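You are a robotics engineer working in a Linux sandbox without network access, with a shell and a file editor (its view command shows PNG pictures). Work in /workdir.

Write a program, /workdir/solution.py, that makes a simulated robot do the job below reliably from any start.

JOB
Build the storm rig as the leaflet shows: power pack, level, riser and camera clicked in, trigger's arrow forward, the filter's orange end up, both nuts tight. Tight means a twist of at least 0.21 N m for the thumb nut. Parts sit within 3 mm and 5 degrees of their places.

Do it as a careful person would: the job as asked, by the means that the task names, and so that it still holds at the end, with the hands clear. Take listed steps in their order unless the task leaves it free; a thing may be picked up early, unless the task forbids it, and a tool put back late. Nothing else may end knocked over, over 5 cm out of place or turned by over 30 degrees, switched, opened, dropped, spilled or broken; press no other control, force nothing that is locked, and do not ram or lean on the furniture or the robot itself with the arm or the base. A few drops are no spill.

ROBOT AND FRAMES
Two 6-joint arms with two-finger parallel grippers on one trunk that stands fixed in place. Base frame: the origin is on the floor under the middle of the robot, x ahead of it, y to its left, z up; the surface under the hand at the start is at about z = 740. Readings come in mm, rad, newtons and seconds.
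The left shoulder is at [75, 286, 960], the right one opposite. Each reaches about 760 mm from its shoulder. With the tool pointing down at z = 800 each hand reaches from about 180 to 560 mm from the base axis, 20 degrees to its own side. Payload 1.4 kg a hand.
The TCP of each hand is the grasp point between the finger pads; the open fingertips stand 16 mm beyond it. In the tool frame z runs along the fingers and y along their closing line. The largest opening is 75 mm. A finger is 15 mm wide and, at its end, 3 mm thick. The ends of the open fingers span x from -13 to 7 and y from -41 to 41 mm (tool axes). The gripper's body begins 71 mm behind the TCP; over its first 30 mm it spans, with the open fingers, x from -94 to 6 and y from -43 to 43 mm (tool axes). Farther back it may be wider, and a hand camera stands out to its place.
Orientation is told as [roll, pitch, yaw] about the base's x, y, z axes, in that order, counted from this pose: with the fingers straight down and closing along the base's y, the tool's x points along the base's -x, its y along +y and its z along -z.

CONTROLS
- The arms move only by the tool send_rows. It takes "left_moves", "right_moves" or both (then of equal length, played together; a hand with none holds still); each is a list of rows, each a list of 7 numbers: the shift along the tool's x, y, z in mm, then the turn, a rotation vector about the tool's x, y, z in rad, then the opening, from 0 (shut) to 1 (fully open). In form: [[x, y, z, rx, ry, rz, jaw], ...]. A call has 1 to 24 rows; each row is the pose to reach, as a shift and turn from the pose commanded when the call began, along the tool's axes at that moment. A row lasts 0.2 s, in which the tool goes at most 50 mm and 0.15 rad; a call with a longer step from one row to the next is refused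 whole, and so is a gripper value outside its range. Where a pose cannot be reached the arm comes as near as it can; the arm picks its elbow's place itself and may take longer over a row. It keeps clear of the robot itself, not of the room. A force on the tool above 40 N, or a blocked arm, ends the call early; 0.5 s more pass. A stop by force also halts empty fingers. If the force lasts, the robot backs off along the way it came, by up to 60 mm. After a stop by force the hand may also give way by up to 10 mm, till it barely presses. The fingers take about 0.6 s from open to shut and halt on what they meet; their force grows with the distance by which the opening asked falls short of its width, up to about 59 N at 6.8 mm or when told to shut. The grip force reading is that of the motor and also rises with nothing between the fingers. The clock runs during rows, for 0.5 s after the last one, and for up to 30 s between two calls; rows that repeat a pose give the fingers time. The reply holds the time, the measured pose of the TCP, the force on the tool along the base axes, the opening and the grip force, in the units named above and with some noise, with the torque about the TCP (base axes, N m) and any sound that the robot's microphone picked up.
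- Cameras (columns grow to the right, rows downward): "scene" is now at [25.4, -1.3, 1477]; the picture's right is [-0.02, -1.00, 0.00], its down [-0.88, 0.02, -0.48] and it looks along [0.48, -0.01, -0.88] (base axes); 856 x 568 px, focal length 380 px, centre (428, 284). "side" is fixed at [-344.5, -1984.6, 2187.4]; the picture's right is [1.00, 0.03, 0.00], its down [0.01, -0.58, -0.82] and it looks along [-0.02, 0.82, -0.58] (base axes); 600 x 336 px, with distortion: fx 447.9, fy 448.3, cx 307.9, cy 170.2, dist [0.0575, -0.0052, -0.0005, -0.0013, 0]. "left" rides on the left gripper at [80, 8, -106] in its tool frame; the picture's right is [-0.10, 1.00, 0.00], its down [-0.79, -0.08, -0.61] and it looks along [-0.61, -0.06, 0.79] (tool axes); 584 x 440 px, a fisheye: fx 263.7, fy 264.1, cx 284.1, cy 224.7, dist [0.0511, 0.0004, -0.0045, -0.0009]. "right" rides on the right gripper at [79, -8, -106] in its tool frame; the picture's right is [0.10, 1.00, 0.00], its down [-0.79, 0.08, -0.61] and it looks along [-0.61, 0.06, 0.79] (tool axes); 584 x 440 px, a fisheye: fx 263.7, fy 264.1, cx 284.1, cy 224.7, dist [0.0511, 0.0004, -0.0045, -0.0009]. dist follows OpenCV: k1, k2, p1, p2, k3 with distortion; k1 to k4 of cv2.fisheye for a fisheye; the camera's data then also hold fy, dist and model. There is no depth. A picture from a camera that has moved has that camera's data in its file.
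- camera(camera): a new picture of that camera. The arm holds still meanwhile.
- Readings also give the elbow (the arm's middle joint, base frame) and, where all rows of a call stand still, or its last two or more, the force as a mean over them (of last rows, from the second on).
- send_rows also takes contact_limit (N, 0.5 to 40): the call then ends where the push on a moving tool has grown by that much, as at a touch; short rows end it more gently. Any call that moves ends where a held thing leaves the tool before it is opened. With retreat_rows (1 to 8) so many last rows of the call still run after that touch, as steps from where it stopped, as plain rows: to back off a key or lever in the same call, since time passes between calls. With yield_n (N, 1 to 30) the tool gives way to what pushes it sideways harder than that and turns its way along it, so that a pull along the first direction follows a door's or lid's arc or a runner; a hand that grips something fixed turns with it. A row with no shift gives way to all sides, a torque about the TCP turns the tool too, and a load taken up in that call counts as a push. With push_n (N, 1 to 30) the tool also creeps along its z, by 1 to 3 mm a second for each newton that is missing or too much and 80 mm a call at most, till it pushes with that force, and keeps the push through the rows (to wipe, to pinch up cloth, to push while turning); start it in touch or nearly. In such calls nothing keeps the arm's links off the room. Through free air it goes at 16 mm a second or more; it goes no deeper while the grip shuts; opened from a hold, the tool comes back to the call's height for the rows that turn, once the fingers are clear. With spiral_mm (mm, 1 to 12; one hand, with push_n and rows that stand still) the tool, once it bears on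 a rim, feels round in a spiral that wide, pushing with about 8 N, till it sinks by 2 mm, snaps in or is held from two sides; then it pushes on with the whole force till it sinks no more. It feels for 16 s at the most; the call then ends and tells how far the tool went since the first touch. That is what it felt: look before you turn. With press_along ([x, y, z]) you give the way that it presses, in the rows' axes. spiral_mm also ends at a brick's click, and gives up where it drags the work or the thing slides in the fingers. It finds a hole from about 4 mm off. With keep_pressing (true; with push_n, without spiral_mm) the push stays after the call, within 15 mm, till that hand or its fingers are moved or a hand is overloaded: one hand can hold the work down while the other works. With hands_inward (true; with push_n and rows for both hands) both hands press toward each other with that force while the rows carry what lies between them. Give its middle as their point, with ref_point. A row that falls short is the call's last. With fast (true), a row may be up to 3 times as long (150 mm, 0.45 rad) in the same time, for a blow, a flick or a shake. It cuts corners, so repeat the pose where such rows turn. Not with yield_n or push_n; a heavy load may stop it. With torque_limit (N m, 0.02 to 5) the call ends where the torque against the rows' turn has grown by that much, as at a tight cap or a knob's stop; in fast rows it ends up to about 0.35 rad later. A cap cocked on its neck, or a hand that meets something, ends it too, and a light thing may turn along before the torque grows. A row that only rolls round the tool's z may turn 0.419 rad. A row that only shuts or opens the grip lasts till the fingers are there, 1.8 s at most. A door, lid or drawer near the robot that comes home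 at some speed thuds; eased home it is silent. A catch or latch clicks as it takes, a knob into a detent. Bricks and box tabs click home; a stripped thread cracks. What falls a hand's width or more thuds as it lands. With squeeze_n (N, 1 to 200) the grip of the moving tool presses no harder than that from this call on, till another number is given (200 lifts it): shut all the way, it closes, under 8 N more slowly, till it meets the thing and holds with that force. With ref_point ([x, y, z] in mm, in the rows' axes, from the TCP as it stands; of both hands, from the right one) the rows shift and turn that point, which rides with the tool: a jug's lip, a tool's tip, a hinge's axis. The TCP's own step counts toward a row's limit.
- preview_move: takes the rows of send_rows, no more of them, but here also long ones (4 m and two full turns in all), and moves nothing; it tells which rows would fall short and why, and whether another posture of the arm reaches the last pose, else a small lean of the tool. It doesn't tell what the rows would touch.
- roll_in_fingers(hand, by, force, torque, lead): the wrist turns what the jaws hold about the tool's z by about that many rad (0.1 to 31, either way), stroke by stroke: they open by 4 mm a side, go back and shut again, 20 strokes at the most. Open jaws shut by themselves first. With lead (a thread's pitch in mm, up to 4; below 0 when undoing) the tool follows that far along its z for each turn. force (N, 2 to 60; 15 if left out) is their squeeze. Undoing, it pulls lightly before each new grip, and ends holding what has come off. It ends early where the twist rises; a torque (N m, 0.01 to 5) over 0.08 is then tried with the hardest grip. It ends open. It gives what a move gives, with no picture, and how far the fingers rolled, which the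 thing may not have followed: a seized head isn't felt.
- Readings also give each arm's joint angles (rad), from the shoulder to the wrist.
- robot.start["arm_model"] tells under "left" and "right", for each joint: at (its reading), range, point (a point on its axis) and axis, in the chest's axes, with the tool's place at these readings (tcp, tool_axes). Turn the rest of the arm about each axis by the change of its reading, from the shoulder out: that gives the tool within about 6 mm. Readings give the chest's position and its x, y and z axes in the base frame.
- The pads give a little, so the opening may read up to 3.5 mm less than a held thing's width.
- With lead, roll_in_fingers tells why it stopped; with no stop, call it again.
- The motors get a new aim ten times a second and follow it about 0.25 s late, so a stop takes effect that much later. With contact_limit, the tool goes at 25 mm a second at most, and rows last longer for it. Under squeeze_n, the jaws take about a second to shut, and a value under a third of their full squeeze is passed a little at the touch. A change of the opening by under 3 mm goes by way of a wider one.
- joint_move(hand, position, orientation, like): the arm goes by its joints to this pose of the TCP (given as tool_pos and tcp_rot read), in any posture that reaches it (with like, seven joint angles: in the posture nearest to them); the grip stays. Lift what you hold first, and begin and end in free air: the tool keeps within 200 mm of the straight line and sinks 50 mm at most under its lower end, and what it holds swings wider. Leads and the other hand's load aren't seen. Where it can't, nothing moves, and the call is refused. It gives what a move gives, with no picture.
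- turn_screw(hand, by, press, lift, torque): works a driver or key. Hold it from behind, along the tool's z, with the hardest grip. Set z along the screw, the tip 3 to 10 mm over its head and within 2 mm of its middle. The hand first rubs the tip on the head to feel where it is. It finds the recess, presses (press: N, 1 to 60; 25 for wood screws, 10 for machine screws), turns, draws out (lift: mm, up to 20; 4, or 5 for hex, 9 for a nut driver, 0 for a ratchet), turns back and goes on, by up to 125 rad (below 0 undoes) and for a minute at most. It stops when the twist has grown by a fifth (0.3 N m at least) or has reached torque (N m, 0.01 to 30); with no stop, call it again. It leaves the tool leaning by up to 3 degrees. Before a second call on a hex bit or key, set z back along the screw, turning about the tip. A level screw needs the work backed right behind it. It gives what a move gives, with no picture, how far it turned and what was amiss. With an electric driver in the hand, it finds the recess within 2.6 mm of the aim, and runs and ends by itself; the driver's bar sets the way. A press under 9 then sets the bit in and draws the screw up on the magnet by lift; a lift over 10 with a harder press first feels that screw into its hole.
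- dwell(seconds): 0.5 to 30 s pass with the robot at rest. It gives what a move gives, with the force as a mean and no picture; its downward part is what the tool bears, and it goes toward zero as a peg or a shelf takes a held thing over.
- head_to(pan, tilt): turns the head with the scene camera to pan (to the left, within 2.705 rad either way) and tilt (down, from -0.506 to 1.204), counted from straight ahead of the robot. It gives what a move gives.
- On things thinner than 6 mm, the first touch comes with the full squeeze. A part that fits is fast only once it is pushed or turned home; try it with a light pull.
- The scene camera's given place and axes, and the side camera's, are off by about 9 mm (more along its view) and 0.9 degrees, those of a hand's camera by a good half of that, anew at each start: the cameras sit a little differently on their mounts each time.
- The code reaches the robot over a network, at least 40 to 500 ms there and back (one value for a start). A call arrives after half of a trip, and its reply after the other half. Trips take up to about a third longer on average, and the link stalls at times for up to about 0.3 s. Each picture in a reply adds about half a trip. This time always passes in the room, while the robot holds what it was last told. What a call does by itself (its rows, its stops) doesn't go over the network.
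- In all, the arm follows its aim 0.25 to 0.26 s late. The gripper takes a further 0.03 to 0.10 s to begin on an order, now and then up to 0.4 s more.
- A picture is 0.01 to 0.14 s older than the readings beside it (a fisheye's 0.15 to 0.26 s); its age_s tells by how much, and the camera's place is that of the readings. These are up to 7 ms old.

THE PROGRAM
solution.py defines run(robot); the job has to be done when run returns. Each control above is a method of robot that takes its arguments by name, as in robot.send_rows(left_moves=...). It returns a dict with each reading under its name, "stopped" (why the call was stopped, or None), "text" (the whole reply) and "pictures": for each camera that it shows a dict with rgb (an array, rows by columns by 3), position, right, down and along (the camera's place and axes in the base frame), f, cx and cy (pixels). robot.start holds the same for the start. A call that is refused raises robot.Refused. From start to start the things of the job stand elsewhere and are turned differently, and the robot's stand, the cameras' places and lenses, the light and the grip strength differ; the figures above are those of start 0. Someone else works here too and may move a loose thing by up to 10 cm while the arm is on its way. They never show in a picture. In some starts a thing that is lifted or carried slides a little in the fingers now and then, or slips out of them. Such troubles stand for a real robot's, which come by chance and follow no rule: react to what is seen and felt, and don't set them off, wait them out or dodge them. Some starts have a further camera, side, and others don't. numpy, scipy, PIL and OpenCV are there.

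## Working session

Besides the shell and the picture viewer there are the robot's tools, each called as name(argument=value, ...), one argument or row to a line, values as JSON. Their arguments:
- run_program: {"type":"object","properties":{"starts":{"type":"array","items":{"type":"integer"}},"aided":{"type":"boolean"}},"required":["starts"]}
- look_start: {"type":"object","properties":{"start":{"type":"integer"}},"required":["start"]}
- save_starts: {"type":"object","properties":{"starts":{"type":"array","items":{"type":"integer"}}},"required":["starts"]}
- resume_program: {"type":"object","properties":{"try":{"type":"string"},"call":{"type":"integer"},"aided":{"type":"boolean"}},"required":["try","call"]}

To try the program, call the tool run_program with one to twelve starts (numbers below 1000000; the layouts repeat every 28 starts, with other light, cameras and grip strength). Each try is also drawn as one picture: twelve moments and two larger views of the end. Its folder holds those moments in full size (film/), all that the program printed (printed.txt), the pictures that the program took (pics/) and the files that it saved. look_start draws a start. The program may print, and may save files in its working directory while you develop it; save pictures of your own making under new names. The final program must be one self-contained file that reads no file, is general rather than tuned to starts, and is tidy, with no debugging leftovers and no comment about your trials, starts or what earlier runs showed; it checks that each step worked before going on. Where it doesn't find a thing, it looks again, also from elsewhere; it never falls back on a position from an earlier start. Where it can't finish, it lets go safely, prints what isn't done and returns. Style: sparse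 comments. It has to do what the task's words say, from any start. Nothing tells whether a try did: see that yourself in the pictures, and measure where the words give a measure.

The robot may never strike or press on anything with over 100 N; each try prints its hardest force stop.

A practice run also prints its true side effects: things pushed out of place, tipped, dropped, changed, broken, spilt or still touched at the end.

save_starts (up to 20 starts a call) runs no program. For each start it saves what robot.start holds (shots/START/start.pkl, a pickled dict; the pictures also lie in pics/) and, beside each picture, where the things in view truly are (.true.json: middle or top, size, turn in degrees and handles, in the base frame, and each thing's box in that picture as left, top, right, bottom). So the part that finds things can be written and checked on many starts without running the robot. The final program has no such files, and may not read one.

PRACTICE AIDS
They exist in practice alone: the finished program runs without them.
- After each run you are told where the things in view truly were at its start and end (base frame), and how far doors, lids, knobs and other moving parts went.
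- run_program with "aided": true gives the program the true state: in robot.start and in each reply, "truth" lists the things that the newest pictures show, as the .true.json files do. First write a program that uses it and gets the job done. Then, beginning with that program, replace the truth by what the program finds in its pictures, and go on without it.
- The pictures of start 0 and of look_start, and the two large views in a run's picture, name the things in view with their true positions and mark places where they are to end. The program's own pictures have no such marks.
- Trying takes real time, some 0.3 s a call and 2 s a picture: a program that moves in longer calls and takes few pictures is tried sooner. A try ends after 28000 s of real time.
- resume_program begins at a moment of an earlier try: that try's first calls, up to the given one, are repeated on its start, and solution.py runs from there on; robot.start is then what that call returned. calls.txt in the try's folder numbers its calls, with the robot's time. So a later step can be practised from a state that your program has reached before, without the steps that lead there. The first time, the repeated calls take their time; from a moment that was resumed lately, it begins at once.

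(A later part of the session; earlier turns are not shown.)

```bash
cd /workdir && cat src/c_parts.py; sed -n 1,175p src/g_plan.py
```

```text
# ---------------------------------------------------------------- the kit

# Colours of level faces against the table's, and how bright upright faces are against level ones.
BLACK, SHINY_BLACK, HOLE = (0.26, 0.26, 0.26, 0.62), (0.3, 0.26, 0.18, 0.6), (0.13, 0.12, 0.12, 1)
GREY, SCREEN, SLATE = (0.5, 0.51, 0.53, 0.62), (0.5, 0.52, 0.52, 0.62), (0.55, 0.64, 0.7, 0.7)
SILVER, BRASSY, STEEL = (0.88, 0.87, 0.85, 0.77), (1.0, 0.9, 0.6, 0.7), (0.72, 0.71, 0.71, 1)
WHITE, PAPER, CLEAR = (1.1, 1.09, 1.05, 0.85), (1.25, 1.22, 1.18, 1), (0.85, 0.82, 0.78, 1)
YELLOW, ORANGE, AMBER = (1.13, 0.91, 0.3, 0.65), (1.25, 0.66, 0.34, 0.56), (0.66, 0.3, 0.14, 1)
RED, DARK_RED, LIME = (1.0, 0.36, 0.33, 0.6), (0.29, 0.05, 0.04, 1), (1.1, 1.22, 0.48, 0.7)
GREEN, BLUE, MIRROR = (0.46, 0.82, 0.55, 0.6), (0.35, 0.54, 0.79, 0.61), (0.88, 0.88, 0.88, 0.93)
ALONG_Y, ALONG_X = (0, PI), (PI / 2, -PI / 2)
ENDS, SIDES, FLAT = [(0, 0), (0, 180)], [(0, 90), (180, 90), (90, 90), (-90, 90)], [(90, 90)]
TILTS = np.radians([-25, -12, 0, 10, 20, 30, 38, 44, 50, 60, 70, 80])


@dataclass(eq=False)
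class Grip:
    """The tool's pose in a part's frame. Only a fine grip serves to put the part into its seat.

    The fingers close on the part turned by `skew`, which it loses as it settles between the pads.
    """
    T: np.ndarray
    width: float
    fine: bool
    cost: float
    skew: tuple = (0, 0, 0)

    def closing(self):
        return replace(self, T=self.T @ pose(8 * EZ) @ twist((0, 0, 0, *self.skew)) @ pose(-8 * EZ), skew=(0, 0, 0))


def grip(point, closings, width, cost=0.0, tilts=TILTS):
    """Ways to take a part with the fingertips at `point`. A cost of 3 or more means: for shifting it only."""
    closing, tilt = grid(closings, tilts).T
    T = pose(point) @ spin(2, closing) @ spin(0, PI) @ spin(2, PI) @ spin(1, -tilt) @ pose((0, 0, -8))
    return [Grip(t, width, cost < 3, cost + a * a * (1 if a > 0 else 3)) for t, a in zip(T, tilt)]


def shows_foot(grip):
    x, _, z = inv(grip.T)[:3, 3] - (80, 0, -106)
    return x < 0.04 * z


class Kind:
    """A sort of thing. Its grips are given but for its symmetry.

    turns: how many turns about z leave it the same (0: round); entry: where it begins to enter its seat;
    lift: how high it comes free; drop: how far over its seat the fingers have to leave it;
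    top: where fingertips can press it home; clicks: whether it has to click in;
    falls: how it can lie after a fall, in degrees as for Shape.lying.
    """

    def __init__(self, name, solids, turns=1, grips=(), entry=0.0, lift=10.0, drop=0.0, mass=0.05, top=None,
                 clicks=False, falls=()):
        self.name, self.shape, self.mass, self.top, self.clicks = name, Shape(solids), mass, top, clicks
        self.rests = [self.shape.lying(*np.radians(fall)) for fall in falls]
        self.grips = [replace(g, cost=g.cost + 2 * (not shows_foot(g))) for g in grips]
        self.lift, self.drop = lift, drop
        self.entry = entry * EZ if np.isscalar(entry) else np.array(entry, float)
        self.round, self.period = not turns, 2 * PI / (turns or 24)
        self.twins = spin(2, np.arange(turns or 24) * self.period)


def plate_solids():
    solids = [box(YELLOW, 250, 170, (4, 9)), rod(SHINY_BLACK, 26, (88, -64), (9, 16), bore=18.7)]
    for s in (-1, 1):
        solids += frame(SHINY_BLACK, (97 * s, -20), (17, 17), (23.6, 23.6), (9, 41))
        solids.append(rod(BRASSY, 8, (92 * s, 52), (9, 34.5), fillet=1.3))
    return (solids + frame(SHINY_BLACK, (0, 58), (73, 41), (77.4, 44.8), (9, 21.8))
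            + frame(SHINY_BLACK, (0, -8), (37.4, 47.4), (44.8, 54.8), (9, 22.7)))


def camera_solids():
    return [box(BLACK, 123, (10, 51.5), (8.8, 62.4), 2), box(SILVER, 123, (10, 51.5), (62.4, 78), 1.5),
            rod(BLACK, 58.8, (0, 42), (-50, 8), 1), rod(SILVER, 58.8, (0, 42), (8, 10), 1),
            box(BLACK, 70, (-52, -50), (8, 78)), box(BLACK, (-61.1, -37.9), (-5.7, 14), (11.7, 62.8), 5),
            rod(BLACK, 20, (39.9, 31.8), (78, 83.5)), rod(BLACK, 18, (-32, 33.7), (78, 83.5)),
            rod(RED, 8.8, (-51, 21.7), (78, 81)), box(SILVER, 38, (11, 50.5), (78, 90), top=(30, (18.8, 51.5))),
            box(SILVER, (6, 12), (22.8, 46.6), (90, 96.8)), box(SILVER, (-12, -6), (22.8, 46.6), (90, 96.8)),
            box(SCREEN, (-42.3, 35.2), (50.5, 51.8), (13.9, 58.3)), box(BLACK, 21.8, (48.5, 52), (70.1, 85.7)),
            box(BLACK, 36.5, (-9.7, 44), (0, 8))]


def holder_solids():
    solids = [box(GREY, 84, (3.6, 11.5), (77, 83)), box(PAPER, 24.2, (5, 10.2), (82, 83.1)),
              box(GREY, 82, (-11.4, 3.2), (0, 3.3))]
    for s in (-1, 1):
        solids.append(box(GREY, (38.4 * s, 42 * s), (-11.4, 11.5), (0, 82)))
        solids += [box(GREY, (x * s, 42 * s), y, (0, 82))
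                   for x, y in ((31.1, (8.8, 11.5)), (32.1, (3.6, 6.2)), (32.1, (-5.6, 0.4)), (32.1, (-11.4, -8.6)))]
    return solids


ARROW = [[(-0.05, -15, z), (0.05, -15, z), (6.1, -4.9, z), (-6.1, -4.9, z)] for z in (29, 30.1)]
POST_SOLIDS = [box(STEEL, 16, 16, (0, 186)), rod(SILVER, 8, (0, 0), (186, 204), fillet=1)]

PLATE = Kind('ground plate', plate_solids(), 1,
             grip((0, -8, 20), ALONG_X, 44.8, 3) + grip((0, -8, 20), ALONG_Y, 54.8, 3), lift=0, mass=1.1)
LEVEL = Kind('bubble level', [rod(MIRROR, 25, (0, 0), (7, 18.8), fillet=1), rod(MIRROR, 17.5, (0, 0), (0, 7)),
                              rod(LIME, 21, (0, 0), (18, 18.9))], 0,
             grip((0, 0, 19), [0], 25), entry=7, top=(0, 0, 19), clicks=True, falls=[*ENDS, (0, 62), (0, 90)])
PACK = Kind('power pack', [box(BLACK, 70.6, 38.4, (1.5, 40), 2), box(BLACK, 71, 39, (0, 1.5)),
                           box(GREEN, 66.6, (-14.3, -8.2), (39, 40.1))], 1,
            grip((0, 0, 30), ALONG_Y, 38.4) + [g for s in (-1, 1) for g in grip((22 * s, 0, 32), ALONG_Y, 38.4, 3)]
            + grip((0, 0, 32), ALONG_X, 70.6, 4),
            entry=13, mass=0.2, top=(0, 0, 40), clicks=True, falls=ENDS + SIDES)
WEIGHT = Kind('round weight', [rod(GREY, 50, (0, 0), (0, 16), fillet=1, bore=10.5),
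                               rod(HOLE, 10.5, (0, 0), (0, 15))], 0,
              grip((0, 0, 11.5), [0], 50) + grip((-4, 0, 14), [0], 50, 3, TILTS[4:9]), entry=25.5, drop=1.5,
              mass=0.25, top=(0, 0, 16), falls=[(0, 0), (0, 90)])
RISER = Kind('camera riser', [box(BLUE, 36.3, 46.3, (0, 39.7)), box(BLUE, 48.1, 66, (39.7, 45)),
                              *frame(BLUE, (0, 0), (38.1, 56.3), (48.1, 66), (45, 52)),
                              box(RED, (23, 28), 28, (40.4, 48.5), 0.8)], 1,
             grip((0, 0, 46), ALONG_Y, 66) + [g for s in (-1, 1) for g in grip((14 * s, 0, 47), ALONG_Y, 66, 3)
                                              + grip((0, 26 * s, 47), [-s * PI / 2], 48.1, 3)],
             entry=13.7, top=(0, 0, 45), clicks=True, falls=[*ENDS, (0, 76), (180, 81), (90, 76), (-90, 76)])
CAMERA = Kind('silver camera', camera_solids(), 1,
              grip((32, 30.7, 66), ALONG_Y, 41.5) + grip((40, 30.7, 64), ALONG_Y, 41.5, 0.5)
              + grip((0, -20, 44), ALONG_X, 58.8, 3) + grip((-28, 30.7, 73), ALONG_Y, 41.5, 3.5), entry=7,
              mass=0.5, top=(0, 30, 96.8), clicks=True,
              falls=[(0, 0), *SIDES, (-90, 166), (-23, 90), (-150, 90)])
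TRIGGER = Kind('lightning trigger', [box(ORANGE, 34, (-19.7, 22.5), (6, 30), 2.5), prism(BLACK, *ARROW),
                                     rod(BLACK, 13, (0, 18), (-22.4, -19), 1), box(BLACK, 18, (-7.5, 10.5), (0, 2)),
                                     box(BLACK, 10, (-5, 8), (2, 6))], 1,
               grip((0, 1.4, 20), ALONG_X, 34) + grip((0, 0, 21), ALONG_Y, 45, 3), entry=(0, 22, 0),
               falls=[*ENDS, *SIDES, (0, 37), (180, 37)])
HOLDER = Kind('filter holder', holder_solids(), 1,
              grip((0, 7.5, 82), ALONG_Y, 8) + [g for s in (-1, 1) for g in grip((38 * s, 0, 66), ALONG_Y, 23, 3)
                                                + grip((36.6 * s, 0, 62), ALONG_X, 11, 3.5)], entry=75,
              top=(0, 7.5, 83), falls=ENDS + SIDES)
DARK_FILTER = Kind('square dark filter', [box(BLACK, 75, 2, (0, 75))], 2,
                   [g for x in (0, -20, 20) for g in grip((x, 0, 71), [0], 2, abs(x) / 20)], entry=79.7, lift=24,
                   drop=22, falls=FLAT)
TALL_FILTER = Kind('tall graduated filter',
                   [box(colour, 75, 2, z) for colour, z in
                    zip(np.linspace(CLEAR, AMBER, 6), itertools.pairwise((0, 42, 47, 52, 57, 63, 100)))], 2,
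                   [g for x in (0, -20, 20) for g in grip((x, 0, 94), [0], 2, abs(x) / 20)], entry=79.7, lift=24,
                   top=(0, 0, 100), falls=FLAT)
FILTERS = DARK_FILTER, TALL_FILTER
POST = Kind('roof post', POST_SOLIDS, 4,
            [g for z in (172, 140, 110) for g in grip((0, 0, z), [0], 16, (172 - z) / 200)]
            + grip((-4, 0, 140), [0], 16, 1.5, TILTS[8:]),
            entry=32, lift=34, top=(0, 0, 204), falls=FLAT)
RACKED = *FILTERS, POST
ROOF = Kind('rain roof', [box(SLATE, 230, 160, (0, 3)), box(BLACK, 69, 13.6, (3, 24), 1.5)]
            + [rod(SILVER, 8.5, (97 * s, 0), (2.5, 3.1)) for s in (-1, 1)], 2,
            grip((0, 0, 15), [0], 13.6) + grip((0, 0, 16), [PI / 2], 69, 2), entry=18, falls=ENDS)
NUT = Kind('thumb nut', [rod(RED, 30, (0, 0), (4.5, 14), fillet=0.7, bore=8.4), rod(RED, 16, (0, 0), (0, 4.5)),
                         rod(DARK_RED, 8.4, (0, 0), (4.5, 13.7))], 0,
           grip((0, 0, 11), [0], 30, 0, [0]) + grip((0, 0, 11.5), [0], 30, 3), entry=15, drop=6,
           falls=[*ENDS, (0, 90)])
FILTER_STAND = Kind('filter stand', [box(WHITE, 111, 64, (0, 5))]
                    + [box(WHITE, 82.8, (17 * s, 24 * s), (5, 21)) for s in (-1, 1)], 2)
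POST_STAND = Kind('post stand', [box(WHITE, 115, 37, (0, 5))]
                  + [box(WHITE, (22.6 * s, 47.4 * s), 24.8, (5, 30)) for s in (-1, 1)], 2)
LEAFLET = Kind('leaflet', [prism(PAPER, *[[(x, y + d, z) for x, d in ((-210, 0), (210, 0), (210, 3), (-210, 3))]
                                          for y, z in ((0, 0), (148, 257))])])
SHELF = Shape([box(GREY, (-200, 159), 860, (793, 856))], 50)

# The leaflet's order: part, the step that it sits on (None: the plate), and its place there.
STEPS = [(LEVEL, None, (88, -64, 9)), (PACK, None, (0, 58, 9)),
         (WEIGHT, None, (-92, 52, 9)), (WEIGHT, None, (92, 52, 9)),
         (RISER, None, (0, -8, 9)), (CAMERA, 4, (0, -17.2, 45)), (TRIGGER, 5, (0, 34, 92)),
         (HOLDER, 5, (0, -58.2, 3)), (DARK_FILTER, 7, (0, 1.9, 3.3)), (TALL_FILTER, 7, (0, -7.1, 3.3)),
         (POST, None, (97, -20, 9)), (POST, None, (-97, -20, 9)), (ROOF, None, (0, -20, 195)),
         (NUT, 12, (97, 0, 3)), (NUT, 12, (-97, 0, 3))]


# ---------------------------------------------------------------- planning

Way = namedtuple('Way', 'cost arm grip')
Meeting = namedtuple('Meeting', 'cost give take hold T')
Ghost = namedtuple('Ghost', 'shape number')
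BACK_OFF, NUT_BACK_OFF, HOVER, CRUISE, HANDS_APART = 55.0, 28.0, 10.0, 18.0, 6.0
# What it costs to set a part down and take it anew, and to pass it from hand to hand.
STAGE, PASSING = 6.0, 9.0


def open_for(grip, play=9.0):
    return min(FULL_OPENING, grip.width + 2 * play)


@lru_cache(None)
def usable_grips(kind):
    """The grips at which the hand touches the part with its pads alone."""
    def free(grip, opening, backs, least):
        balls = hand_balls(opening)
        X = apply(backed(grip.T, np.array(backs)), balls[:, :3])
        return (kind.shape.distance(X.reshape(-1, 3)).reshape(len(backs), -1) - balls[:, 3]).min() > least
    return [g for g in kind.grips if free(g, g.width + 1, [0], 0) and free(g, open_for(g), range(0, 60, 8), 1.5)]


def distances(layout, X, r, horizon=45.0):
    """From balls at X (..., 3) to the table and to a layout: {thing: (pose, doubt)}."""
    shape, r = X.shape[:-1], np.broadcast_to(r, X.shape[:-1]).ravel()
    X = X.reshape(-1, 3)
    d = np.full(len(X), horizon)
    for thing, (T, doubt) in layout.items():
        s = thing.shape
        local = (X - T[:3, 3]) @ T[:3, :3]
        outside = np.maximum(s.lo - local, local - s.hi)
        near = np.flatnonzero(np.maximum(np.maximum(outside[:, 0], outside[:, 1]), outside[:, 2]) - r - doubt < d)
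        if len(near):
            d[near] = np.minimum(d[near], s.distance(local[near]) - r[near] - doubt)
    return d.reshape(shape)


def arm_balls(arm, q, opening, load=()):
    """Places (n, m, 3) and radii of the balls that fill the hand, its load, the wrist and the forearm."""
    upper, fore, wrist, tool = arm.kin.frames(q)
    hand = np.vstack([hand_balls(opening), np.c_[np.reshape(load, (-1, 3)), np.zeros(len(load))]])
    groups = ((tool, hand), (wrist, WRIST_BALLS), (fore, FOREARM_BALLS))
    X = np.concatenate([apply(T, B[:, :3]) for T, B in groups], 1)
    return X, np.concatenate([B[:, 3] for _, B in groups]), len(hand), (upper[:, :3, 3], fore[:, :3, 3])


def body(arm, q, opening):
    """An arm as a layout."""
    links = UPPER_BALLS, FOREARM_BALLS, WRIST_BALLS, hand_balls(opening)
    return {Ghost(Balls(balls), 0): place for balls, place in zip(links, zip(arm.kin.frames(q), (20, 20, 15, 0)))}


def clearance(arm, q, opening, layout, load=()):
    """How far the arm stays from things and from the table, and whether it keeps off the robot."""
    X, r, hand, upper_arm = arm_balls(arm, q, opening, load)
    things, table = distances(layout, X, r).min(1), (X[..., 2] - r).min(1) - TABLE
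    own = [SHELF.distance(X.reshape(-1, 3)).reshape(X.shape[:2]) - r - 9,
           segment_distance(X, (-60, 0, 800), (-60, 0, 1600)) - r - 60,
           segment_distance(X[:, :hand], *upper_arm) - r[:hand] - 38]
    own += [segment_distance(X[:, :hand + 1], (60, y, 860), (60, y, 958)) - r[:hand + 1] - 72 for y in (-300, 300)]
    return things, table, np.min([d.min(1) for d in own], 0)


def grip_costs(arm, grip, kind, T, layout, offsets, play=9.0, margin=1.0, back=BACK_OFF):
    """For each twin of a part at T: the cost of holding it by `grip`, also when it is moved by `offsets`."""
    tools = kind.twins @ grip.T
    backs = backed(tools[:, None], back * np.array([0.35, 0.7, 1]))
    carried = pose(offsets) @ tools[:, None]
    q = arm.kin.joints(T @ np.concatenate([carried, pose(offsets[0]) @ backs], 1))
    room = joint_room(q).min(1)
    costs, fit = np.full(len(tools), np.inf), np.flatnonzero(room > 0.045 * margin)
    if len(fit):
        things, table, own = (d.reshape(len(fit), -1).min(1)
                              for d in clearance(arm, q[fit].reshape(-1, 6), open_for(grip, play), layout))
        cost = grip.cost + 2 * np.clip(1 - room[fit] / 0.35, 0, 1) ** 2 + 3 * np.clip(1 - things / 14, 0, 1) ** 2
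        costs[fit] = np.where(np.min([things, table, own], 0) > 5 * margin - 3.5, cost, np.inf)
    return costs


def lift_offsets(kind):
    return np.outer([0, 0.5, 1], (kind.lift + HOVER) * EZ)


def seat_offsets(kind):
    start = kind.entry + HOVER * unit(kind.entry)
    return np.array([kind.drop * EZ, (kind.drop * EZ + start) / 2, start, start + 10 * EZ])


def pick_costs(arm, grip, kind, T, layout, margin=1.0):
    return grip_costs(arm, grip, kind, T, layout, lift_offsets(kind) @ T[:3, :3], 9.0, margin)


def seat_costs(arm, grip, kind, T, layout, margin=1.0):
    back = NUT_BACK_OFF if kind is NUT else BACK_OFF
    return grip_costs(arm, grip, kind, T, layout, seat_offsets(kind), 4.0, margin, back)


def ways(costs, arms, kind, T, layout, fine=False):
    """The cost of each (arm, grip) that works at T."""
    found = {(arm, grip): costs(arm, grip, kind, T, layout).min()
             for arm in arms for grip in usable_grips(kind) if grip.fine or not fine}
    return {key: cost for key, cost in found.items() if np.isfinite(cost)}


def padded(layout, extra):
    return {thing: (T, doubt + extra) for thing, (T, doubt) in layout.items()}


def pick_cost(arms, kind, T, layout, fine=False):
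    """What it costs to take a part at T with some room to spare."""
    best = np.inf
    for grip in sorted(usable_grips(kind), key=lambda grip: grip.cost):
        if grip.cost < best and (grip.fine or not fine):
            best = min(best, *(pick_costs(arm, grip, kind, T, padded(layout, 7)).min() for arm in arms))
    return best


def roomy(arm, tools, opening, layout):
    """Which of many tool poses the arm can take, and what their lack of room costs."""
    q, balls = arm.kin.joints(tools), hand_balls(opening)
    lowest = (tools[:, 2, :3] @ balls[:, :3].T - balls[:, 3]).min(1) + tools[:, 2, 3]
    index = np.flatnonzero((joint_room(q) > 0.06) & (lowest > TABLE + 2))[:1500]
    things, table, own = clearance(arm, q[index], opening, layout)
    cost = 3 * np.clip(1 - things / 20, 0, 1) ** 2 + 2 * np.clip(1 - joint_room(q[index]) / 0.35, 0, 1) ** 2
    free = np.min([things, table, own], 0) > 2
    return index[free], cost[free]


def pinches(kind, grip, slack=1.5):
    """Whether both fingertips would bear on the part, and nothing else of the hand."""
    def gaps(T, opening):
        balls = hand_balls(opening)
        return kind.shape.distance(apply(T, balls[:, :3])) - balls[:, 3], balls
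    inside, balls = gaps(grip.T, grip.width - 4)
    pads = [(inside < 0) & (balls[:, 2] > -10) & (side * balls[:, 1] > 0) for side in (-1, 1)]
    return (min(pad.sum() for pad in pads) > 2 and gaps(grip.T, grip.width + slack)[0].min() > 0
            and all(gaps(backed(grip.closing().T, back), open_for(grip))[0].min() > 2 for back in (0, 15, 35)))


@lru_cache(None)
def any_grips(kind, count=500):
    """Grips from all sides, each across one of the part's solids."""
    shape, rng, grips = kind.shape, np.random.default_rng(0), []
    sizes = np.sort(shape.halves, 1)[:, 1:].prod(1)
    for i in rng.choice(len(sizes), 12 * count, p=sizes / sizes.sum()):
        half, axis = shape.halves[i], rng.integers(3)
        point = rng.uniform(-half, half) * (np.arange(3) != axis) * (EZ if shape.radii[i] and axis < 2 else 1)
        T = (inv(shape.to_blocks[i]) @ spin(2, rng.uniform(-PI, PI) * (shape.radii[i] > 0))
             @ pose(point, np.roll(np.eye(3), axis - 1, 0)) @ spin(2, PI * rng.integers(2)) @ spin(1, rng.uniform(-PI, PI)))
        grip = Grip(backed(T, 8), 2 * half[axis], False, 4 + (0.01 + 0.2 * kind.mass) * norm(T[:3, 3] - shape.middle))
        if len(grips) < count and grip.width < 68 and pinches(kind, grip):
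            grips.append(grip)
    return grips


@lru_cache(None)
def flush_grips(kind):
    """Grips from edge to edge for a filter that lies flat. It is as wide as the jaws open, so they end just above it."""
    grips = []
    for turn, tilt, quarter in grid([PI / 2, -PI / 2], [-0.25, 0, 0.3, 0.55], [0, 1][:1 + (kind is DARK_FILTER)]):
        height = 3 + 8 * (np.cos(tilt) + abs(np.sin(tilt)))
        T = backed(pose(kind.shape.middle) @ spin(0, PI / 2) @ spin(2, turn), height) @ spin(1, -tilt)
        grips.append(Grip(backed(T, 8), FULL_OPENING, False, 4 + 12 * tilt ** 2, tuple(quarter * PI / 2 * T[1, :3])))
    return grips


def flush_ways(arms, kind, T, layout):
    found = {(arm, grip): pick_costs(arm, grip.closing(), kind, T, layout).min() for arm in arms for grip in flush_grips(kind)}
    return {key: cost for key, cost in found.items() if np.isfinite(cost)}


def varied_grips(kind, count, rng, skew):
    """Random variants of a part's grips, not yet checked."""
```

```bash
cd /workdir && sed -n 175,552p src/g_plan.py
```

```text
    """Random variants of a part's grips, not yet checked."""
    bases = usable_grips(kind) + any_grips(kind)
    picks, wobble = rng.integers(len(bases), size=count), rng.uniform(-1, 1, (count, 5)) * rng.uniform(size=(count, 1)) ** 0.5
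    tools = np.array([grip.T for grip in bases])[picks] @ pose(8 * EZ + wobble[:, :2] @ [(6, 0, 0), (0, 0, 4)])
    tools = backed(rng.choice(kind.twins, count) @ tools @ spin(1, 0.35 * wobble[:, 2]), 8)
    return [Grip(T, base.width, False, max(4, base.cost) + 0.7 * abs(x) + 1.5 * skew * np.hypot(a, b),
                 (skew * a * (0.5 if base.width < 5 else 0.15), 0, skew * b * 0.2))
            for T, base, (x, _, _, a, b) in zip(tools, map(bases.__getitem__, picks), wobble)]


def headroom(kind, grips, rests):
    """(rests, grips): how far the open hand stays off the table when the part lies in each of these rests."""
    balls, ups = hand_balls(0), (np.array(rests)[:, None] @ kind.twins)[..., 2, :]
    rooms = []
    for grip in grips:
        up = ups @ grip.T
        lowest = (up[..., :3] @ balls[:, :3].T - balls[:, 3]).min(-1) + up[..., 3] - np.abs(up[..., 1]) * open_for(grip) / 2
        rooms.append(np.where(up[..., 2] < -0.2, lowest, -np.inf).max(1))
    return np.reshape(rooms, (-1, len(ups))).T


@lru_cache(None)
def righting(kind):
    """For each rest: what it costs to get the part from there into a fine grip, and the grips that lead on."""
    costs = np.array([0 if rest[2, 2] > 0.99 or kind is POST else np.inf for rest in kind.rests])
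    grips, links = varied_grips(kind, 25000, np.random.default_rng(0), 0), [[] for _ in costs]
    rooms = headroom(kind, grips, kind.rests)
    for cost in (STAGE, 2 * STAGE):
        onward = np.minimum(rooms, rooms[costs < cost].max(0, initial=-np.inf))
        for rest in np.flatnonzero(np.isinf(costs)):
            fit = [replace(g, cost=g.cost + 3 * max(1 - room / 12, 0) ** 2) for g, room in zip(grips, onward[rest]) if room > 2.5]
            links[rest] = list(itertools.islice((g for g in sorted(fit, key=lambda g: g.cost) if pinches(kind, g)), 24))
            costs[rest] = cost if len(links[rest]) > 3 else np.inf
    return costs, links


def cost_to_go(kind, grips):
    """What it will cost to get from each of these grips to a fine one, by way of the table."""
    return STAGE + np.where(headroom(kind, grips, kind.rests) > 2.5, righting(kind)[0][:, None], np.inf).min(0, initial=PASSING)


def odd_ways(arms, kind, T, layout, rng):
    """Like `ways`, with grips from any side and a little askew, for a part that is hard to get at."""
    links = [replace(grip, T=twin @ grip.T) for grips in righting(kind)[1] for grip in grips for twin in kind.twins]
    grips, found = links + varied_grips(kind, 20000, rng, 1), {}
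    skews = pose(8 * EZ) @ twist([(0, 0, 0, *grip.skew) for grip in grips]) @ pose(-8 * EZ)
    tools = T @ np.array([grip.T for grip in grips]) @ skews
    for arm in arms:
        index, cost = roomy(arm, tools, min(open_for(grip) for grip in kind.grips), layout)
        fit = [grips[i] for i in index]
        cost += [grip.cost for grip in fit]
        for order in (cost + cost_to_go(kind, fit), cost + 6 * tools[index, 2, 2] ** 2):
            for grip in itertools.islice((fit[i] for i in np.argsort(order) if pinches(kind, fit[i])), 30):
                found[arm, grip] = pick_costs(arm, grip.closing(), kind, T, layout).min()
    return {key: cost for key, cost in found.items() if np.isfinite(cost)}


def best_way(first, second):
    both = [Way(first[key] + second[key], *key) for key in first if key in second]
    return min(both, key=lambda way: way.cost, default=None)


def reach_costs(kind, keys, poses, offsets):
    """A quick bound from reach alone: the cost (poses, keys) of each (arm, grip)."""
    costs = np.empty((len(poses), len(keys)))
    for i, (arm, grip) in enumerate(keys):
        tools = pose(offsets[[0, -1]])[:, None] @ kind.twins[::2 if kind.round else 1] @ grip.T
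        room = joint_room(arm.kin.joints(poses[:, None, None] @ tools)).min(1).max(1)
        costs[:, i] = np.where(room > 0.05, grip.cost + 2 * np.clip(1 - room / 0.35, 0, 1) ** 2, np.inf)
    return costs


def without(layout, *things):
    return {t: place for t, place in layout.items() if isinstance(t, Ghost) or not any(map(t.rides_on, things))}


def footprint(shape, rest=np.eye(4)):
    points = apply(rest, shape.skin) * (1, 1, 0)
    return points[np.unique(np.round(points / 16), axis=0, return_index=True)[1]]


def flat_distances(layout, X):
    """From points to the outlines of things, as seen from above."""
    d = np.full(X.shape[:-1], np.inf)
    for thing, (T, doubt) in layout.items():
        x, y, _ = T[:3, np.abs(T[2, :3]).argmin()]
        axes = spin(2, np.arctan2(y, x))[:3, :2]
        own, local = apply(T, thing.shape.skin) @ axes, X @ axes
        outside = np.maximum(own.min(0) - local, local - own.max(0))
        d = np.minimum(d, norm(np.maximum(outside, 0)) + np.minimum(outside.max(-1), 0) - doubt)
    return d


def fall_risk(X, layout, table):
    """How badly a part would land if it slipped at these points."""
    beyond = np.maximum(table[0] - X[..., :2], X[..., :2] - table[1]).max(-1)
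    return (X[..., 2] - TABLE) / 50 + 3 * (flat_distances(layout, X) < 15) + np.clip(12 + beyond / 5, 0, 25)


def free_spots(kind, rest, layout, table, rng, count=250):
    """Poses on the table with room around them, and how much."""
    x, y = rng.uniform(np.maximum(table[0], (200, -800)), np.minimum(table[1], (620, 800)), (int(count * (8 + kind.shape.reach / 5)), 2)).T
    poses = standing(x, y, rng.uniform(-PI, PI, len(x)))
    X = apply(poses, footprint(kind.shape, rest))
    inside = np.minimum(X[..., :2] - table[0], table[1] - X[..., :2]).min((1, 2))
    room = np.minimum(flat_distances(layout, X).min(1), np.minimum(inside, X[..., 0].min(1) - 190) + 5)
    keep = np.flatnonzero(room > 15)[:count]
    return poses[keep] @ rest, room[keep]


def stopover(kind, first, second, layout, later, table, rng, rest=np.eye(4)):
    """A spot that one of the `first` ways can serve, and one of the `second` can take from with `later` in place."""
    def fitting(found, least):
        rooms = headroom(kind, [grip for _, grip in found], [rest])[0]
        return sorted((key for key, room in zip(found, rooms) if room > least), key=found.get)[:14]
    layouts, sides = (padded(layout, 2), padded({**layout, **later}, 2)), (fitting(first, 0), fitting(second, 2))
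    spots, room = free_spots(kind, rest, layouts[1], table, rng) if all(sides) else ((), ())
    if not len(spots):
        return None, None
    bounds = [reach_costs(kind, keys, spots, lift_offsets(kind) @ rest[:3, :3]) + [found[key] for key in keys]
              for found, keys in zip((first, second), sides)]
    extra = 2 * np.clip(1 - room / 60, 0, 1)
    bound = bounds[0].min(1) + bounds[1].min(1) + extra
    best = np.inf, None, None
    for i in np.argsort(bound)[:40]:
        if bound[i] >= best[0] - 0.5:
            break
        put, take = (best_way(found, {key: pick_costs(*key, kind, raised(spots[i], spare), things).min()
                                      for key in (keys[j] for j in np.argsort(b[i])[:4])})
                     for found, keys, b, things, spare in zip((first, second), sides, bounds, layouts, (2, 0)))
        if put.cost + take.cost + extra[i] < best[0]:
            best = put.cost + take.cost + extra[i], put._replace(cost=put.cost + take.cost), spots[i]
    return best[1:]


def hand_gap(give, take):
    """How far two hands stay apart while one closes in on a part and the other then leaves it."""
    def between(staying, moving):
        near, far = Balls(hand_balls(staying.width)), hand_balls(open_for(moving))
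        X = apply(inv(staying.T) @ backed(moving.T, np.array([0, 10, 25, BACK_OFF])), far[:, :3])
        return (near.distance(X.reshape(-1, 3)).reshape(4, -1) - far[:, 3]).min()
    return min(between(give, take), between(take, give))


def meeting(kind, first, second, layout, table, rng, count=1200):
    """How one of the `first` ways can pass a part to one of the `second` in the air; None if none can."""
    places = pose(rng.uniform((250, -200, TABLE + 50), (540, 200, TABLE + 300), (count, 3)))
    risk, layout = 0.4 * fall_risk(places[:, :3, 3], layout, table), padded(layout, 12)
    places = places @ twist(rng.normal(size=(count, 6)) * 0.3) @ spin(1, rng.uniform(-PI, PI, count))
    pairs = [(a, b) for a in first for b in second if a[0] is not b[0]]
    order = np.argsort([first[a] + second[b] for a, b in pairs] + rng.uniform(0, 5, len(pairs)))
    found, tried = [], 0
    for (giver, give), (taker, take) in (pairs[k] for k in np.repeat(order, min(3, len(kind.twins)))[:2500]):
        hold = replace(take, T=rng.choice(kind.twins) @ take.T)
        apart = hand_gap(give, hold)
        if apart < HANDS_APART:
            continue
        # The hands come at the part each from its own side.
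        facing = Rotation.align_vectors([(0, giver.side, 0)], [give.T[:3, 2] - hold.T[:3, 2]])[0].as_matrix()
        poses = places @ pose(R=facing) @ pose(-give.T[:3, 3])
        q, p = (arm.kin.joints(poses[:, None] @ backed(grip.T, np.array([0, 0.5, 1]) * BACK_OFF))
                for arm, grip in ((giver, give), (taker, hold)))
        room = np.minimum(joint_room(q), joint_room(p)).min(1)
        costs = (first[giver, give] + second[taker, take] + 20 / apart
                 + np.where(room > 0.12, risk + 3 * np.clip(1 - room / 0.4, 0, 1) ** 2, np.inf))
        load = apply(inv(give.T), kind.shape.skin)
        for i in np.argsort(costs)[:min(12, np.isfinite(costs).sum())]:
            rooms = (clearance(giver, q[i, :1], give.width, layout, load),
                     clearance(giver, q[i], open_for(give), {**layout, **body(taker, p[i, 0], take.width)}),
                     clearance(taker, p[i], open_for(take), {**layout, **body(giver, q[i, 0], give.width)}))
            if (np.hstack(rooms).min(1) > (HANDS_APART - 2, 20, 10)).all():
                found.append(Meeting(costs[i], Way(costs[i], giver, give), Way(0, taker, take), hold.T, poses[i]))
                break
        tried += 1
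        if len(found) >= 12 or tried >= 80:
            break
    return min(found, key=lambda plan: plan.cost, default=None)


def drag_plan(arms, part, layout, table, rng, count=20000):
    """How shut fingertips can draw a part to where it can be picked up: the way, and the shift."""
    def handy(T, room):
        if not part.fallen:
            return np.isfinite(pick_cost(arms, kind, T, layout))
        if kind in FILTERS:
            flat = levelled(min(T @ kind.twins @ inv(kind.rests[0]), key=lean_of)) @ kind.rests[0]
            return bool(flush_ways(arms, kind, flat, padded(layout, 7)))
        x, y, _ = apply(T, kind.shape.middle)
        return rooms[-1] > room and 250 < np.hypot(x - 60, abs(y) - 300) < 440

    kind, T, outline = part.kind, part.T, footprint(part.shape, part.T)
    X = apply(T, kind.shape.skin)
    top = X[(X[:, 2] - 0.08 * norm(X - X.mean(0))).argmax()] if part.fallen else apply(T, kind.top)
    top = np.maximum(top, (-np.inf, -np.inf, TABLE + 6))
    heading, lean, roll = rng.uniform((-PI, 0, -PI), (PI, 1.15, PI), (count, 3)).T
    tools = inv(T) @ backed(pose(top) @ spin(2, heading) @ spin(1, lean) @ TOOL_DOWN @ spin(2, roll), FINGER[0, 0])
    hooks = sorted((cost + lean[i], k, i) for k, arm in enumerate(arms) for i, cost in zip(*roomy(arm, T @ tools, 0, layout)))
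    for room, length, bearing in grid([35, 18], [50, 80, 120, 160, 220], np.arange(0, 6.2, 0.3)) if hooks else ():
        shifts = np.outer(np.arange(0, length + 1, 10), [np.cos(bearing), np.sin(bearing), 0])
        path, swept = pose(shifts) @ T, outline + shifts[:, None]
        rooms = flat_distances(layout, swept).min(1)
        inside = np.minimum(swept[-1, :, :2] - np.maximum(table[0], (195, -1000)), table[1] - swept[-1, :, :2]).min()
        if inside > 5 and (rooms >= np.minimum(8, rooms[0] + 0.15 * norm(shifts))).all() and handy(path[-1], room):
            for cost, k, i in hooks[:30]:
                poses = np.concatenate([path, raised(path[[0, -1]], 25)]) @ tools[i]
                if len(roomy(arms[k], poses, 0, layout)[0]) == len(poses):
                    return Way(cost, arms[k], Grip(tools[i], 0, False, cost)), shifts[-1]
    return None, None


def joint_line(arm, a, b, step=9.0):
    ends = arm.told(np.array([a, b]))
    length = norm(ends[0, :3, 3] - ends[1, :3, 3]) + 150 * norm(b - a)
    return np.linspace(a, b, int(length / step) + 2)


def waypoints(arm, ends, count, rng):
    """Joint readings through which a way between two ends may lead."""
    A, B = arm.kin.frames(ends)[3]
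    lifted = [raised(backed(T, back), height)
              for T in (A, B) for back, height in ((0, 12), (0, 30), (0, 70), (0, 130), (50, 0), (90, 40))]
    mixed = ends[0] + rng.uniform(-0.15, 1.15, (count, 1)) * (ends[1] - ends[0])
    level = arm.kin.frames(mixed)[3]
    level[:, :2, 3] += rng.normal(size=(count, 2)) * 50
    level[:, 2, 3] = rng.uniform(min(A[2, 3], B[2, 3]), max(A[2, 3], B[2, 3]) + 40, count)
    mixed += rng.normal(size=(count, 6)) * 0.25 - rng.uniform(size=(count, 1)) * (0, 0.7, 0.3, -0.5, 0, 0)
    near = ends[rng.integers(2, size=count)] + rng.uniform(size=(count, 1)) * (rng.normal(size=(count, 6)) * 0.2 - (0, 0.6, 0, -0.3, 0, 0))
    nodes = np.vstack([arm.kin.joints(np.vstack([lifted, level])), mixed, near])
    return nodes[joint_room(nodes) > 0.03]


def route(arm, goal, opening, layout, load, floor, risk, rng):
    """Joint readings that lead the arm to `goal`, closely spaced, and the room at each; None if there is no way."""
    ends = np.array([arm.q, goal])
    tips = arm.kin.frames(ends)[3]

    def rooms(q):
        things, table, own = clearance(arm, q, opening, layout, load)
        return np.stack([things, table + TABLE - floor, own + CRUISE], 1)
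    at_ends = rooms(ends)

    def fits(q):
        away = norm(arm.kin.frames(q)[3][:, None, :3, 3] - tips[:, :3, 3])
        needed = np.minimum(CRUISE, (at_ends - 1.5 + np.maximum(away - 10, 0)[..., None] * (0.25, 0.5, 0.25)).min(1))
        return (rooms(q) >= needed).all(1)

    for count in (40, 100, 250) if len(load) else (0, 30, 100, 250)[:2 if floor > TABLE else 4]:
        nodes = waypoints(arm, ends, count, rng)
        nodes = np.vstack([ends, nodes[fits(nodes)] if len(nodes) else nodes])
        scaled, edges = nodes * (1, 1, 0.8, 0.5, 0.5, 0.4) + 1e-9 * rng.normal(size=nodes.shape), np.triu_indices(len(nodes), 1)
        lengths = norm(scaled[:, None] - scaled) + 0.05
        if len(load):
            X = apply(arm.kin.frames((nodes[:, None] + nodes) / 2)[3], load.mean(0))
            risks = risk(X)
            halves = norm(X - np.diagonal(X).T) * (risks + np.diagonal(risks)) / 600
            lengths += halves + halves.T
        passed, lengths = set(), np.triu(lengths, 1)
        for _ in range(40 + count):
            before = dijkstra(lengths, False, 1, True)[1]
            if before[0] < 0:
                break
            chain = [0]
            while chain[-1] != 1:
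                chain.append(before[chain[-1]])
            for a, b in {tuple(sorted(edge)) for edge in itertools.pairwise(chain)} - passed:
                blocked = np.flatnonzero(~fits(q := joint_line(arm, nodes[a], nodes[b])))
                if len(blocked):
                    spot = scaled[a] + (scaled[b] - scaled[a]) * blocked[len(blocked) // 2] / (len(q) - 1)
                    near = segment_distance(spot, scaled[edges[0]], scaled[edges[1]])[:, 0]
                    lengths[edges] *= 1 + np.clip(1 - near / 0.3, 0, 1)
                    lengths[a, b] = np.inf
                    break
                passed.add((a, b))
            else:
                path = np.vstack([joint_line(arm, nodes[a], nodes[b], 4.0)[1:] for a, b in itertools.pairwise(chain)])
                return path, (rooms(path)[:, :2] + (0, floor - TABLE)).min(1)
    return None


def steps_of(kind):
    return [step for step, (what, _, _) in enumerate(STEPS) if what is kind]


def place_on_plate(step):
    _, under, at = STEPS[step]
    return pose(at) if under is None else place_on_plate(under) @ pose(at)


def lane(arm, T):
    """A layout that keeps the table free between an arm and a part."""
    line = np.array([60, -300 * arm.side, TABLE]) - T[:3, 3]
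    return {Ghost(Shape([box(GREY, (-80, 300), 220, (0, 1))], 50), -1): (standing(*T[:2, 3], np.arctan2(line[1], line[0])), 0)}


def rig_before(step, plate):
    """The layout of the parts that sit on the plate when a step comes."""
    return {Ghost(STEPS[s][0].shape, s): (plate @ place_on_plate(s), 1.0) for s in range(step)}


def slide(A, B, steps):
    """Poses on the table that lead from A to B."""
    s = np.linspace(0, 1, steps)
    x, y, z = (A[:3, 3] + np.outer(s, B[:3, 3] - A[:3, 3])).T
    return standing(x, y, yaw_of(A) + s * wrap(yaw_of(B) - yaw_of(A)), z)


def plate_way(arms, plate, path, layout):
    def along(T):
        return {t: (T @ inv(plate.T) @ P if t.rides_on(plate) else P, doubt) for t, (P, doubt) in layout.items() if t is not plate}
    found = [Way(max(grip_costs(arm, grip, PLATE, T, along(T), np.array([0 * EZ, 8 * EZ]))[0] for T in path), arm, grip)
             for arm in arms for grip in usable_grips(PLATE)
             if joint_room(arm.kin.joints(path @ grip.T)).min() > 0.1]
    return min((way for way in found if np.isfinite(way.cost)), key=lambda way: way.cost, default=None)


def wrist_play(arm, seats):
    """Over how many rad the hand can turn a nut at each of these seats, if it can bring one there."""
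    tools = pose(seat_offsets(NUT)[[0, -1]])[:, None] @ NUT.twins @ usable_grips(NUT)[0].T
    free = (joint_room(arm.kin.joints(seats[:, None, None] @ tools)) > 0.08).sum(-1)
    return free[:, 0] * (free[:, 1] > 1) * NUT.period


def pairing_cost(picks, seats):
    """The least total cost of taking like parts to their seats. Each entry holds the costs (..., keys)."""
    return np.min([sum((a + b).min(-1) for a, b in zip(order, seats)) for order in itertools.permutations(picks)], 0)


def reach_bound(arms, poses, layout):
    """For each pose of the plate: what reach alone adds to the cost of the later steps."""
    cost = 0
    for kind in (HOLDER, TRIGGER, *FILTERS, POST, ROOF):
        keys = [(arm, grip) for arm in arms for grip in usable_grips(kind) if grip.fine]
        seats = [reach_costs(kind, keys, poses @ place_on_plate(step), seat_offsets(kind)) for step in steps_of(kind)]
        picks = [np.minimum(reach_costs(kind, keys, part.T[None], lift_offsets(kind)), 50 if part.parent else 2.5)
                 for part in layout if part.kind is kind]
        cost = cost + pairing_cost(picks, seats)
    return cost


def racked_cost(arms, T, layout):
    """The cost of the parts that go from their stands to the plate at T, since they cannot be set down on the way."""
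    cost, fixed = 0, {thing: place for thing, place in layout.items() if thing.parent or not thing.kind.grips}
    for kind in (*FILTERS, POST):
        keys = [(arm, grip) for arm in arms for grip in usable_grips(kind)]
        picks = [ways(pick_costs, arms, kind, part.T, without(fixed, part)) for part in layout if part.kind is kind]
        seats = [ways(seat_costs, arms, kind, T @ place_on_plate(step), rig_before(step, T)) for step in steps_of(kind)]
        cost += pairing_cost(*([np.array([found.get(key, 25) for key in keys]) for found in side] for side in (picks, seats)))
    return cost


def plate_plan(arms, plate, layout, table, shiftable):
    """Where the plate should lie for the hands to reach every seat, and which parts lie in its way."""
    here, yaws = plate.T, np.radians([-135, -120, -105, -90, -75, -60, -45])
    x, y, yaw = grid(np.arange(max(table[0][0] + 95, 300), 470, 20), np.arange(-420, 161, 20), [*yaws, yaw_of(here)]).T
    poses = np.vstack([here[None], standing(x, y, yaw)])
    play = np.min([np.max([wrist_play(arm, poses @ place_on_plate(step)) for arm in arms], 0) for step in steps_of(NUT)], 0)
    poses, play = poses[play > 1.9], play[play > 1.9]
    paths = np.array([slide(here, T, 9) for T in poses])
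    moved = norm((poses - here).reshape(-1, 16)) > 0
    cost = (moved + norm(poses[:, :3, 3] - here[:3, 3]) / 250 + np.abs(wrap(yaw_of(poses) - yaw_of(here)))
            + np.minimum(4, 3 * wrap(yaw_of(poses) + PI / 2) ** 2) + 2 * np.clip(3.4 - play, 0, None))
    corners = apply(poses, grid([-125, 125], [-85, 85], [0]))[..., :2]
    cost[moved & (np.minimum(corners - np.maximum(table[0], (195, -1000)), table[1] - corners).min((1, 2)) < 0)] = np.inf
    in_way = {}
    for thing, (T, doubt) in without(layout, plate).items():
        local = apply(inv(paths[:, 1:]), apply(T, footprint(thing.shape)))
        in_way[thing] = moved & ((np.abs(local[..., :2]) - (125, 85)).max(-1).min((1, 2)) < 10 + doubt)
        cost[in_way[thing]] += 1.3 + (thing.shape.reach / 60) ** 2 if thing in shiftable else np.inf
    index = np.flatnonzero(np.isfinite(cost))
    cost[index] += reach_bound(arms, poses[index], layout)
    found = []
    for i in sorted(index, key=cost.__getitem__)[:150]:
        blockers = [thing for thing in in_way if in_way[thing][i]]
        if not moved[i] or plate_way(arms, plate, paths[i], without(layout, *blockers)):
            found.append((cost[i] + 0.7 * racked_cost(arms, poses[i], layout), poses[i], blockers))
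        if len(found) >= 30 or len(found) >= 8 and min(f[0] for f in found) < cost[i] + 12:
            break
    return min(found, key=lambda f: f[0], default=(0, here, []))[1:]
```

```bash
cd /workdir && ls runs | tail -14; for r in 71 76; do python tmp/sd.py "runs/034_start$r" 1 | grep -n -i -A12 "step 6 " | cut -c1-200 | head -24; done; cat tmp/tr.py
```

```text
033_start24
033_start25
034_start67
034_start69
034_start71
034_start72
034_start73
034_start74
034_start76
034_start77
034_start78
034_start79
034_start80
034_start82
"""python tmp/tr.py RUN call... : truth of things in the reply of a call"""
exec(open('dev.py').read())
L=calls(sys.argv[1]); want=sys.argv[2]
for name,kw,r,t in L:
    if name=='note' or 'refused' in r: continue
    if r['no'] in map(int,sys.argv[3:]):
        for t in r.get('truth',[]):
            if want in t['name']: print(r['no'],{k:v for k,v in t.items() if k not in('box','boxes')})
```

```bash
cd /workdir && cat tmp/sd.py; for r in 71 76; do python tmp/sd.py "034_start$r" 1 | cut -c1-1500 | grep -n -i -A6 "trigger"  | head -24; done
```

```text
"""compact drop log: python tmp/sd.py RUNGLOB"""
import sys,glob,pickle,numpy as np
def sh(n): return n.split()[-2][:4] if 'filter' in n and 'holder' not in n else n.split()[-1][:5]
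def v(x): return '('+','.join(f'{a:.0f}' for a in x)+')'
for d in sorted(glob.glob('/workdir/runs/'+sys.argv[1])):
    L=pickle.load(open(d+'/calls.pkl','rb')); n=L[0][2].get('offset',0)-1; out='== '+d.split('/')[-1]; last=''; best=0
    for name,kw,r,t in L:
        if name!='note':
            n+='refused' not in r; continue
        k=r[0]; s=''
        if k=='CASE': s=f'\n{n} {sh(r[1])}'
        if k=='DROP': s=f'DROP{v(r[2])}'
        if k=='decide': best=max([o[0] for o in r[2]],default=0)
        if k in('RETRIEVED','END'): s=f'{n}{k[0]}'+(f'{best:.2f}' if k!='END' else '')+(f'{v(r[2])}{r[3]}' if r[1] else '-')+(f'/{v(r[4][0])}{r[4][1]}' if r[4] else '')
        if k=='step': s=f'{sh(r[2]) if len(sys.argv)>2 else ""}{r[3][0]}{r[4]:.0f}[{r[5]:.0f}]'
        if k=='pass': s=f'{n}PASS{r[2][0]}'
        if k=='down': s=f'>{r[1]}'
        if k in('aside','drag'): s=k+'-'+sh(r[1])+'X'*(r[2] is None)
        if k=='tip down': s='flush'
        if k in('FINE','CASEOK','CASEFAIL','NOSPOT'): s=k.replace('CASE','')
        if k=='CRASH': s='CRASH '+str(r[1])[-300:]
        if k in('witness','slid'): s=f'{n}{k}{v(r[1])}'
        if k=='PRINT': s='!'+' '.join(r[1].replace('Setback: ','').replace('the ','').split())[:48]
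        if s and s!=last: out+=' '+(f'{n}' if s[0]=='!' else '')+s
        last=s or last
    print(out)
1:== 034_start71 aside-nut aside-level 47!bubble level does not stand as expected. aside-level aside-nut levell20[1] packl50[2] weighl0[2] weighr38[2] riserr10[1] camerr12[1] triggr10[0] 287!lightning trigger is not home. triggl38[1] holder20[2] >0 holder10[1] darkr10[1] gradr10[1] 417!tall graduated filter is not home. gradl35[2] 484!tall graduated filter does not stand as expected 511!tall graduated filter is not home. gradr20[4] 593witness(-6,-0,3,-2,4,-0) 614witness(3,-0,0,0,-4,1) 639!tall graduated filter is not home. 694!no tall graduated filter is in sight. 694!Stopped: too many setbacks. 696!Not done: tall graduated filter, roof post, roof
```

```bash
cd /workdir && python show.py 034_start71 1 262 335 | cut -c1-190 | head -70
```

```text
== 034_start71
264 look plat0.64/6 trig0.90/0 came0.61/1
264 left [0.1 0. -0.2] ['snap'] True
264 step 6 lightning trigger right 10.0 0.1 False
267 look plat0.70/2 stan0.83/2 trig0.80/6 hold0.75/1 filt0.97/3 filt0.91/1
269 look plat0.76/1 stan0.78/6 trig0.78/12 hold0.75/1 filt0.97/2 filt0.79/1
275 look plat0.71/4 roof0.96/1 came0.68/5
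275 held trig0.67/4
278 look plat0.75/1 roof0.96/1 came0.69/2
278 held trig0.67/1
281 look plat0.74/2 roof0.94/2 came0.75/1
281 held trig0.62/0
281 aimed [-0.1 24.9 -0.4]
282 lowered [-1.1 2.3 0.3]
284 look plat0.80/26 roof0.82/1 came0.82/8
284 held trig0.60/4
284 seen [0.2 2.7 -0. ]
287 look plat0.78/1 roof0.94/2 trig0.82/11
287 left [-0.1 4.3 -0.4] [] True
287 PRINT Setback: the lightning trigger is not home.
289 survey plat0.81/1 roof0.99/2 leaf0.90/13 nut0.92/5 nut0.90/2 hold0.91/3
289 step 6 lightning trigger left 38.0 1.0 False
292 look plat0.83/1 roof0.88/1 trig0.86/1
294 look plat0.82/4 roof0.85/0 trig0.81/1
299 look plat0.68/2 roof0.84/1 came0.67/1
299 held trig0.66/1
301 look plat0.68/0 roof0.85/0 came0.67/1
301 held trig0.69/0
303 look plat0.70/0 roof0.83/1 came0.67/1
303 held trig0.65/0
303 aimed [0.4 25.4 -0.5]
306 lowered [-0.2 -1.6 0. ]
308 look plat0.81/26 roof0.80/2 came0.78/3
308 held trig0.62/0
308 seen [-0.9 -1.2 0.2]
311 look plat0.80/1 roof0.86/1 trig0.84/5
311 left [-0.2 0.5 -0.3] [] True
311 step 7 filter holder right 20.0 1.6 True
315 look hold0.71/2 stan0.78/5 nut0.94/4 filt0.73/1 filt0.76/7
317 look hold0.74/6 stan0.74/4 nut0.94/8 filt0.66/1 filt0.78/5
323 down 0
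326 look stan0.67/1 filt0.89/2
326 held hold0.74/3
329 r 6 {'contact_limit': 5} [345.3 -533.5 830.2] F [1. 0. 2.] w 7.3 stopped in row 4 (right hand): touch
332 look stan0.72/3 hold0.72/0 filt0.68/1 filt0.97/1
332 step 7 filter holder right 10.0 1.3 False
335 look plat0.76/2 hold0.80/1 stan0.79/4 filt0.96/0 filt0.92/4
```

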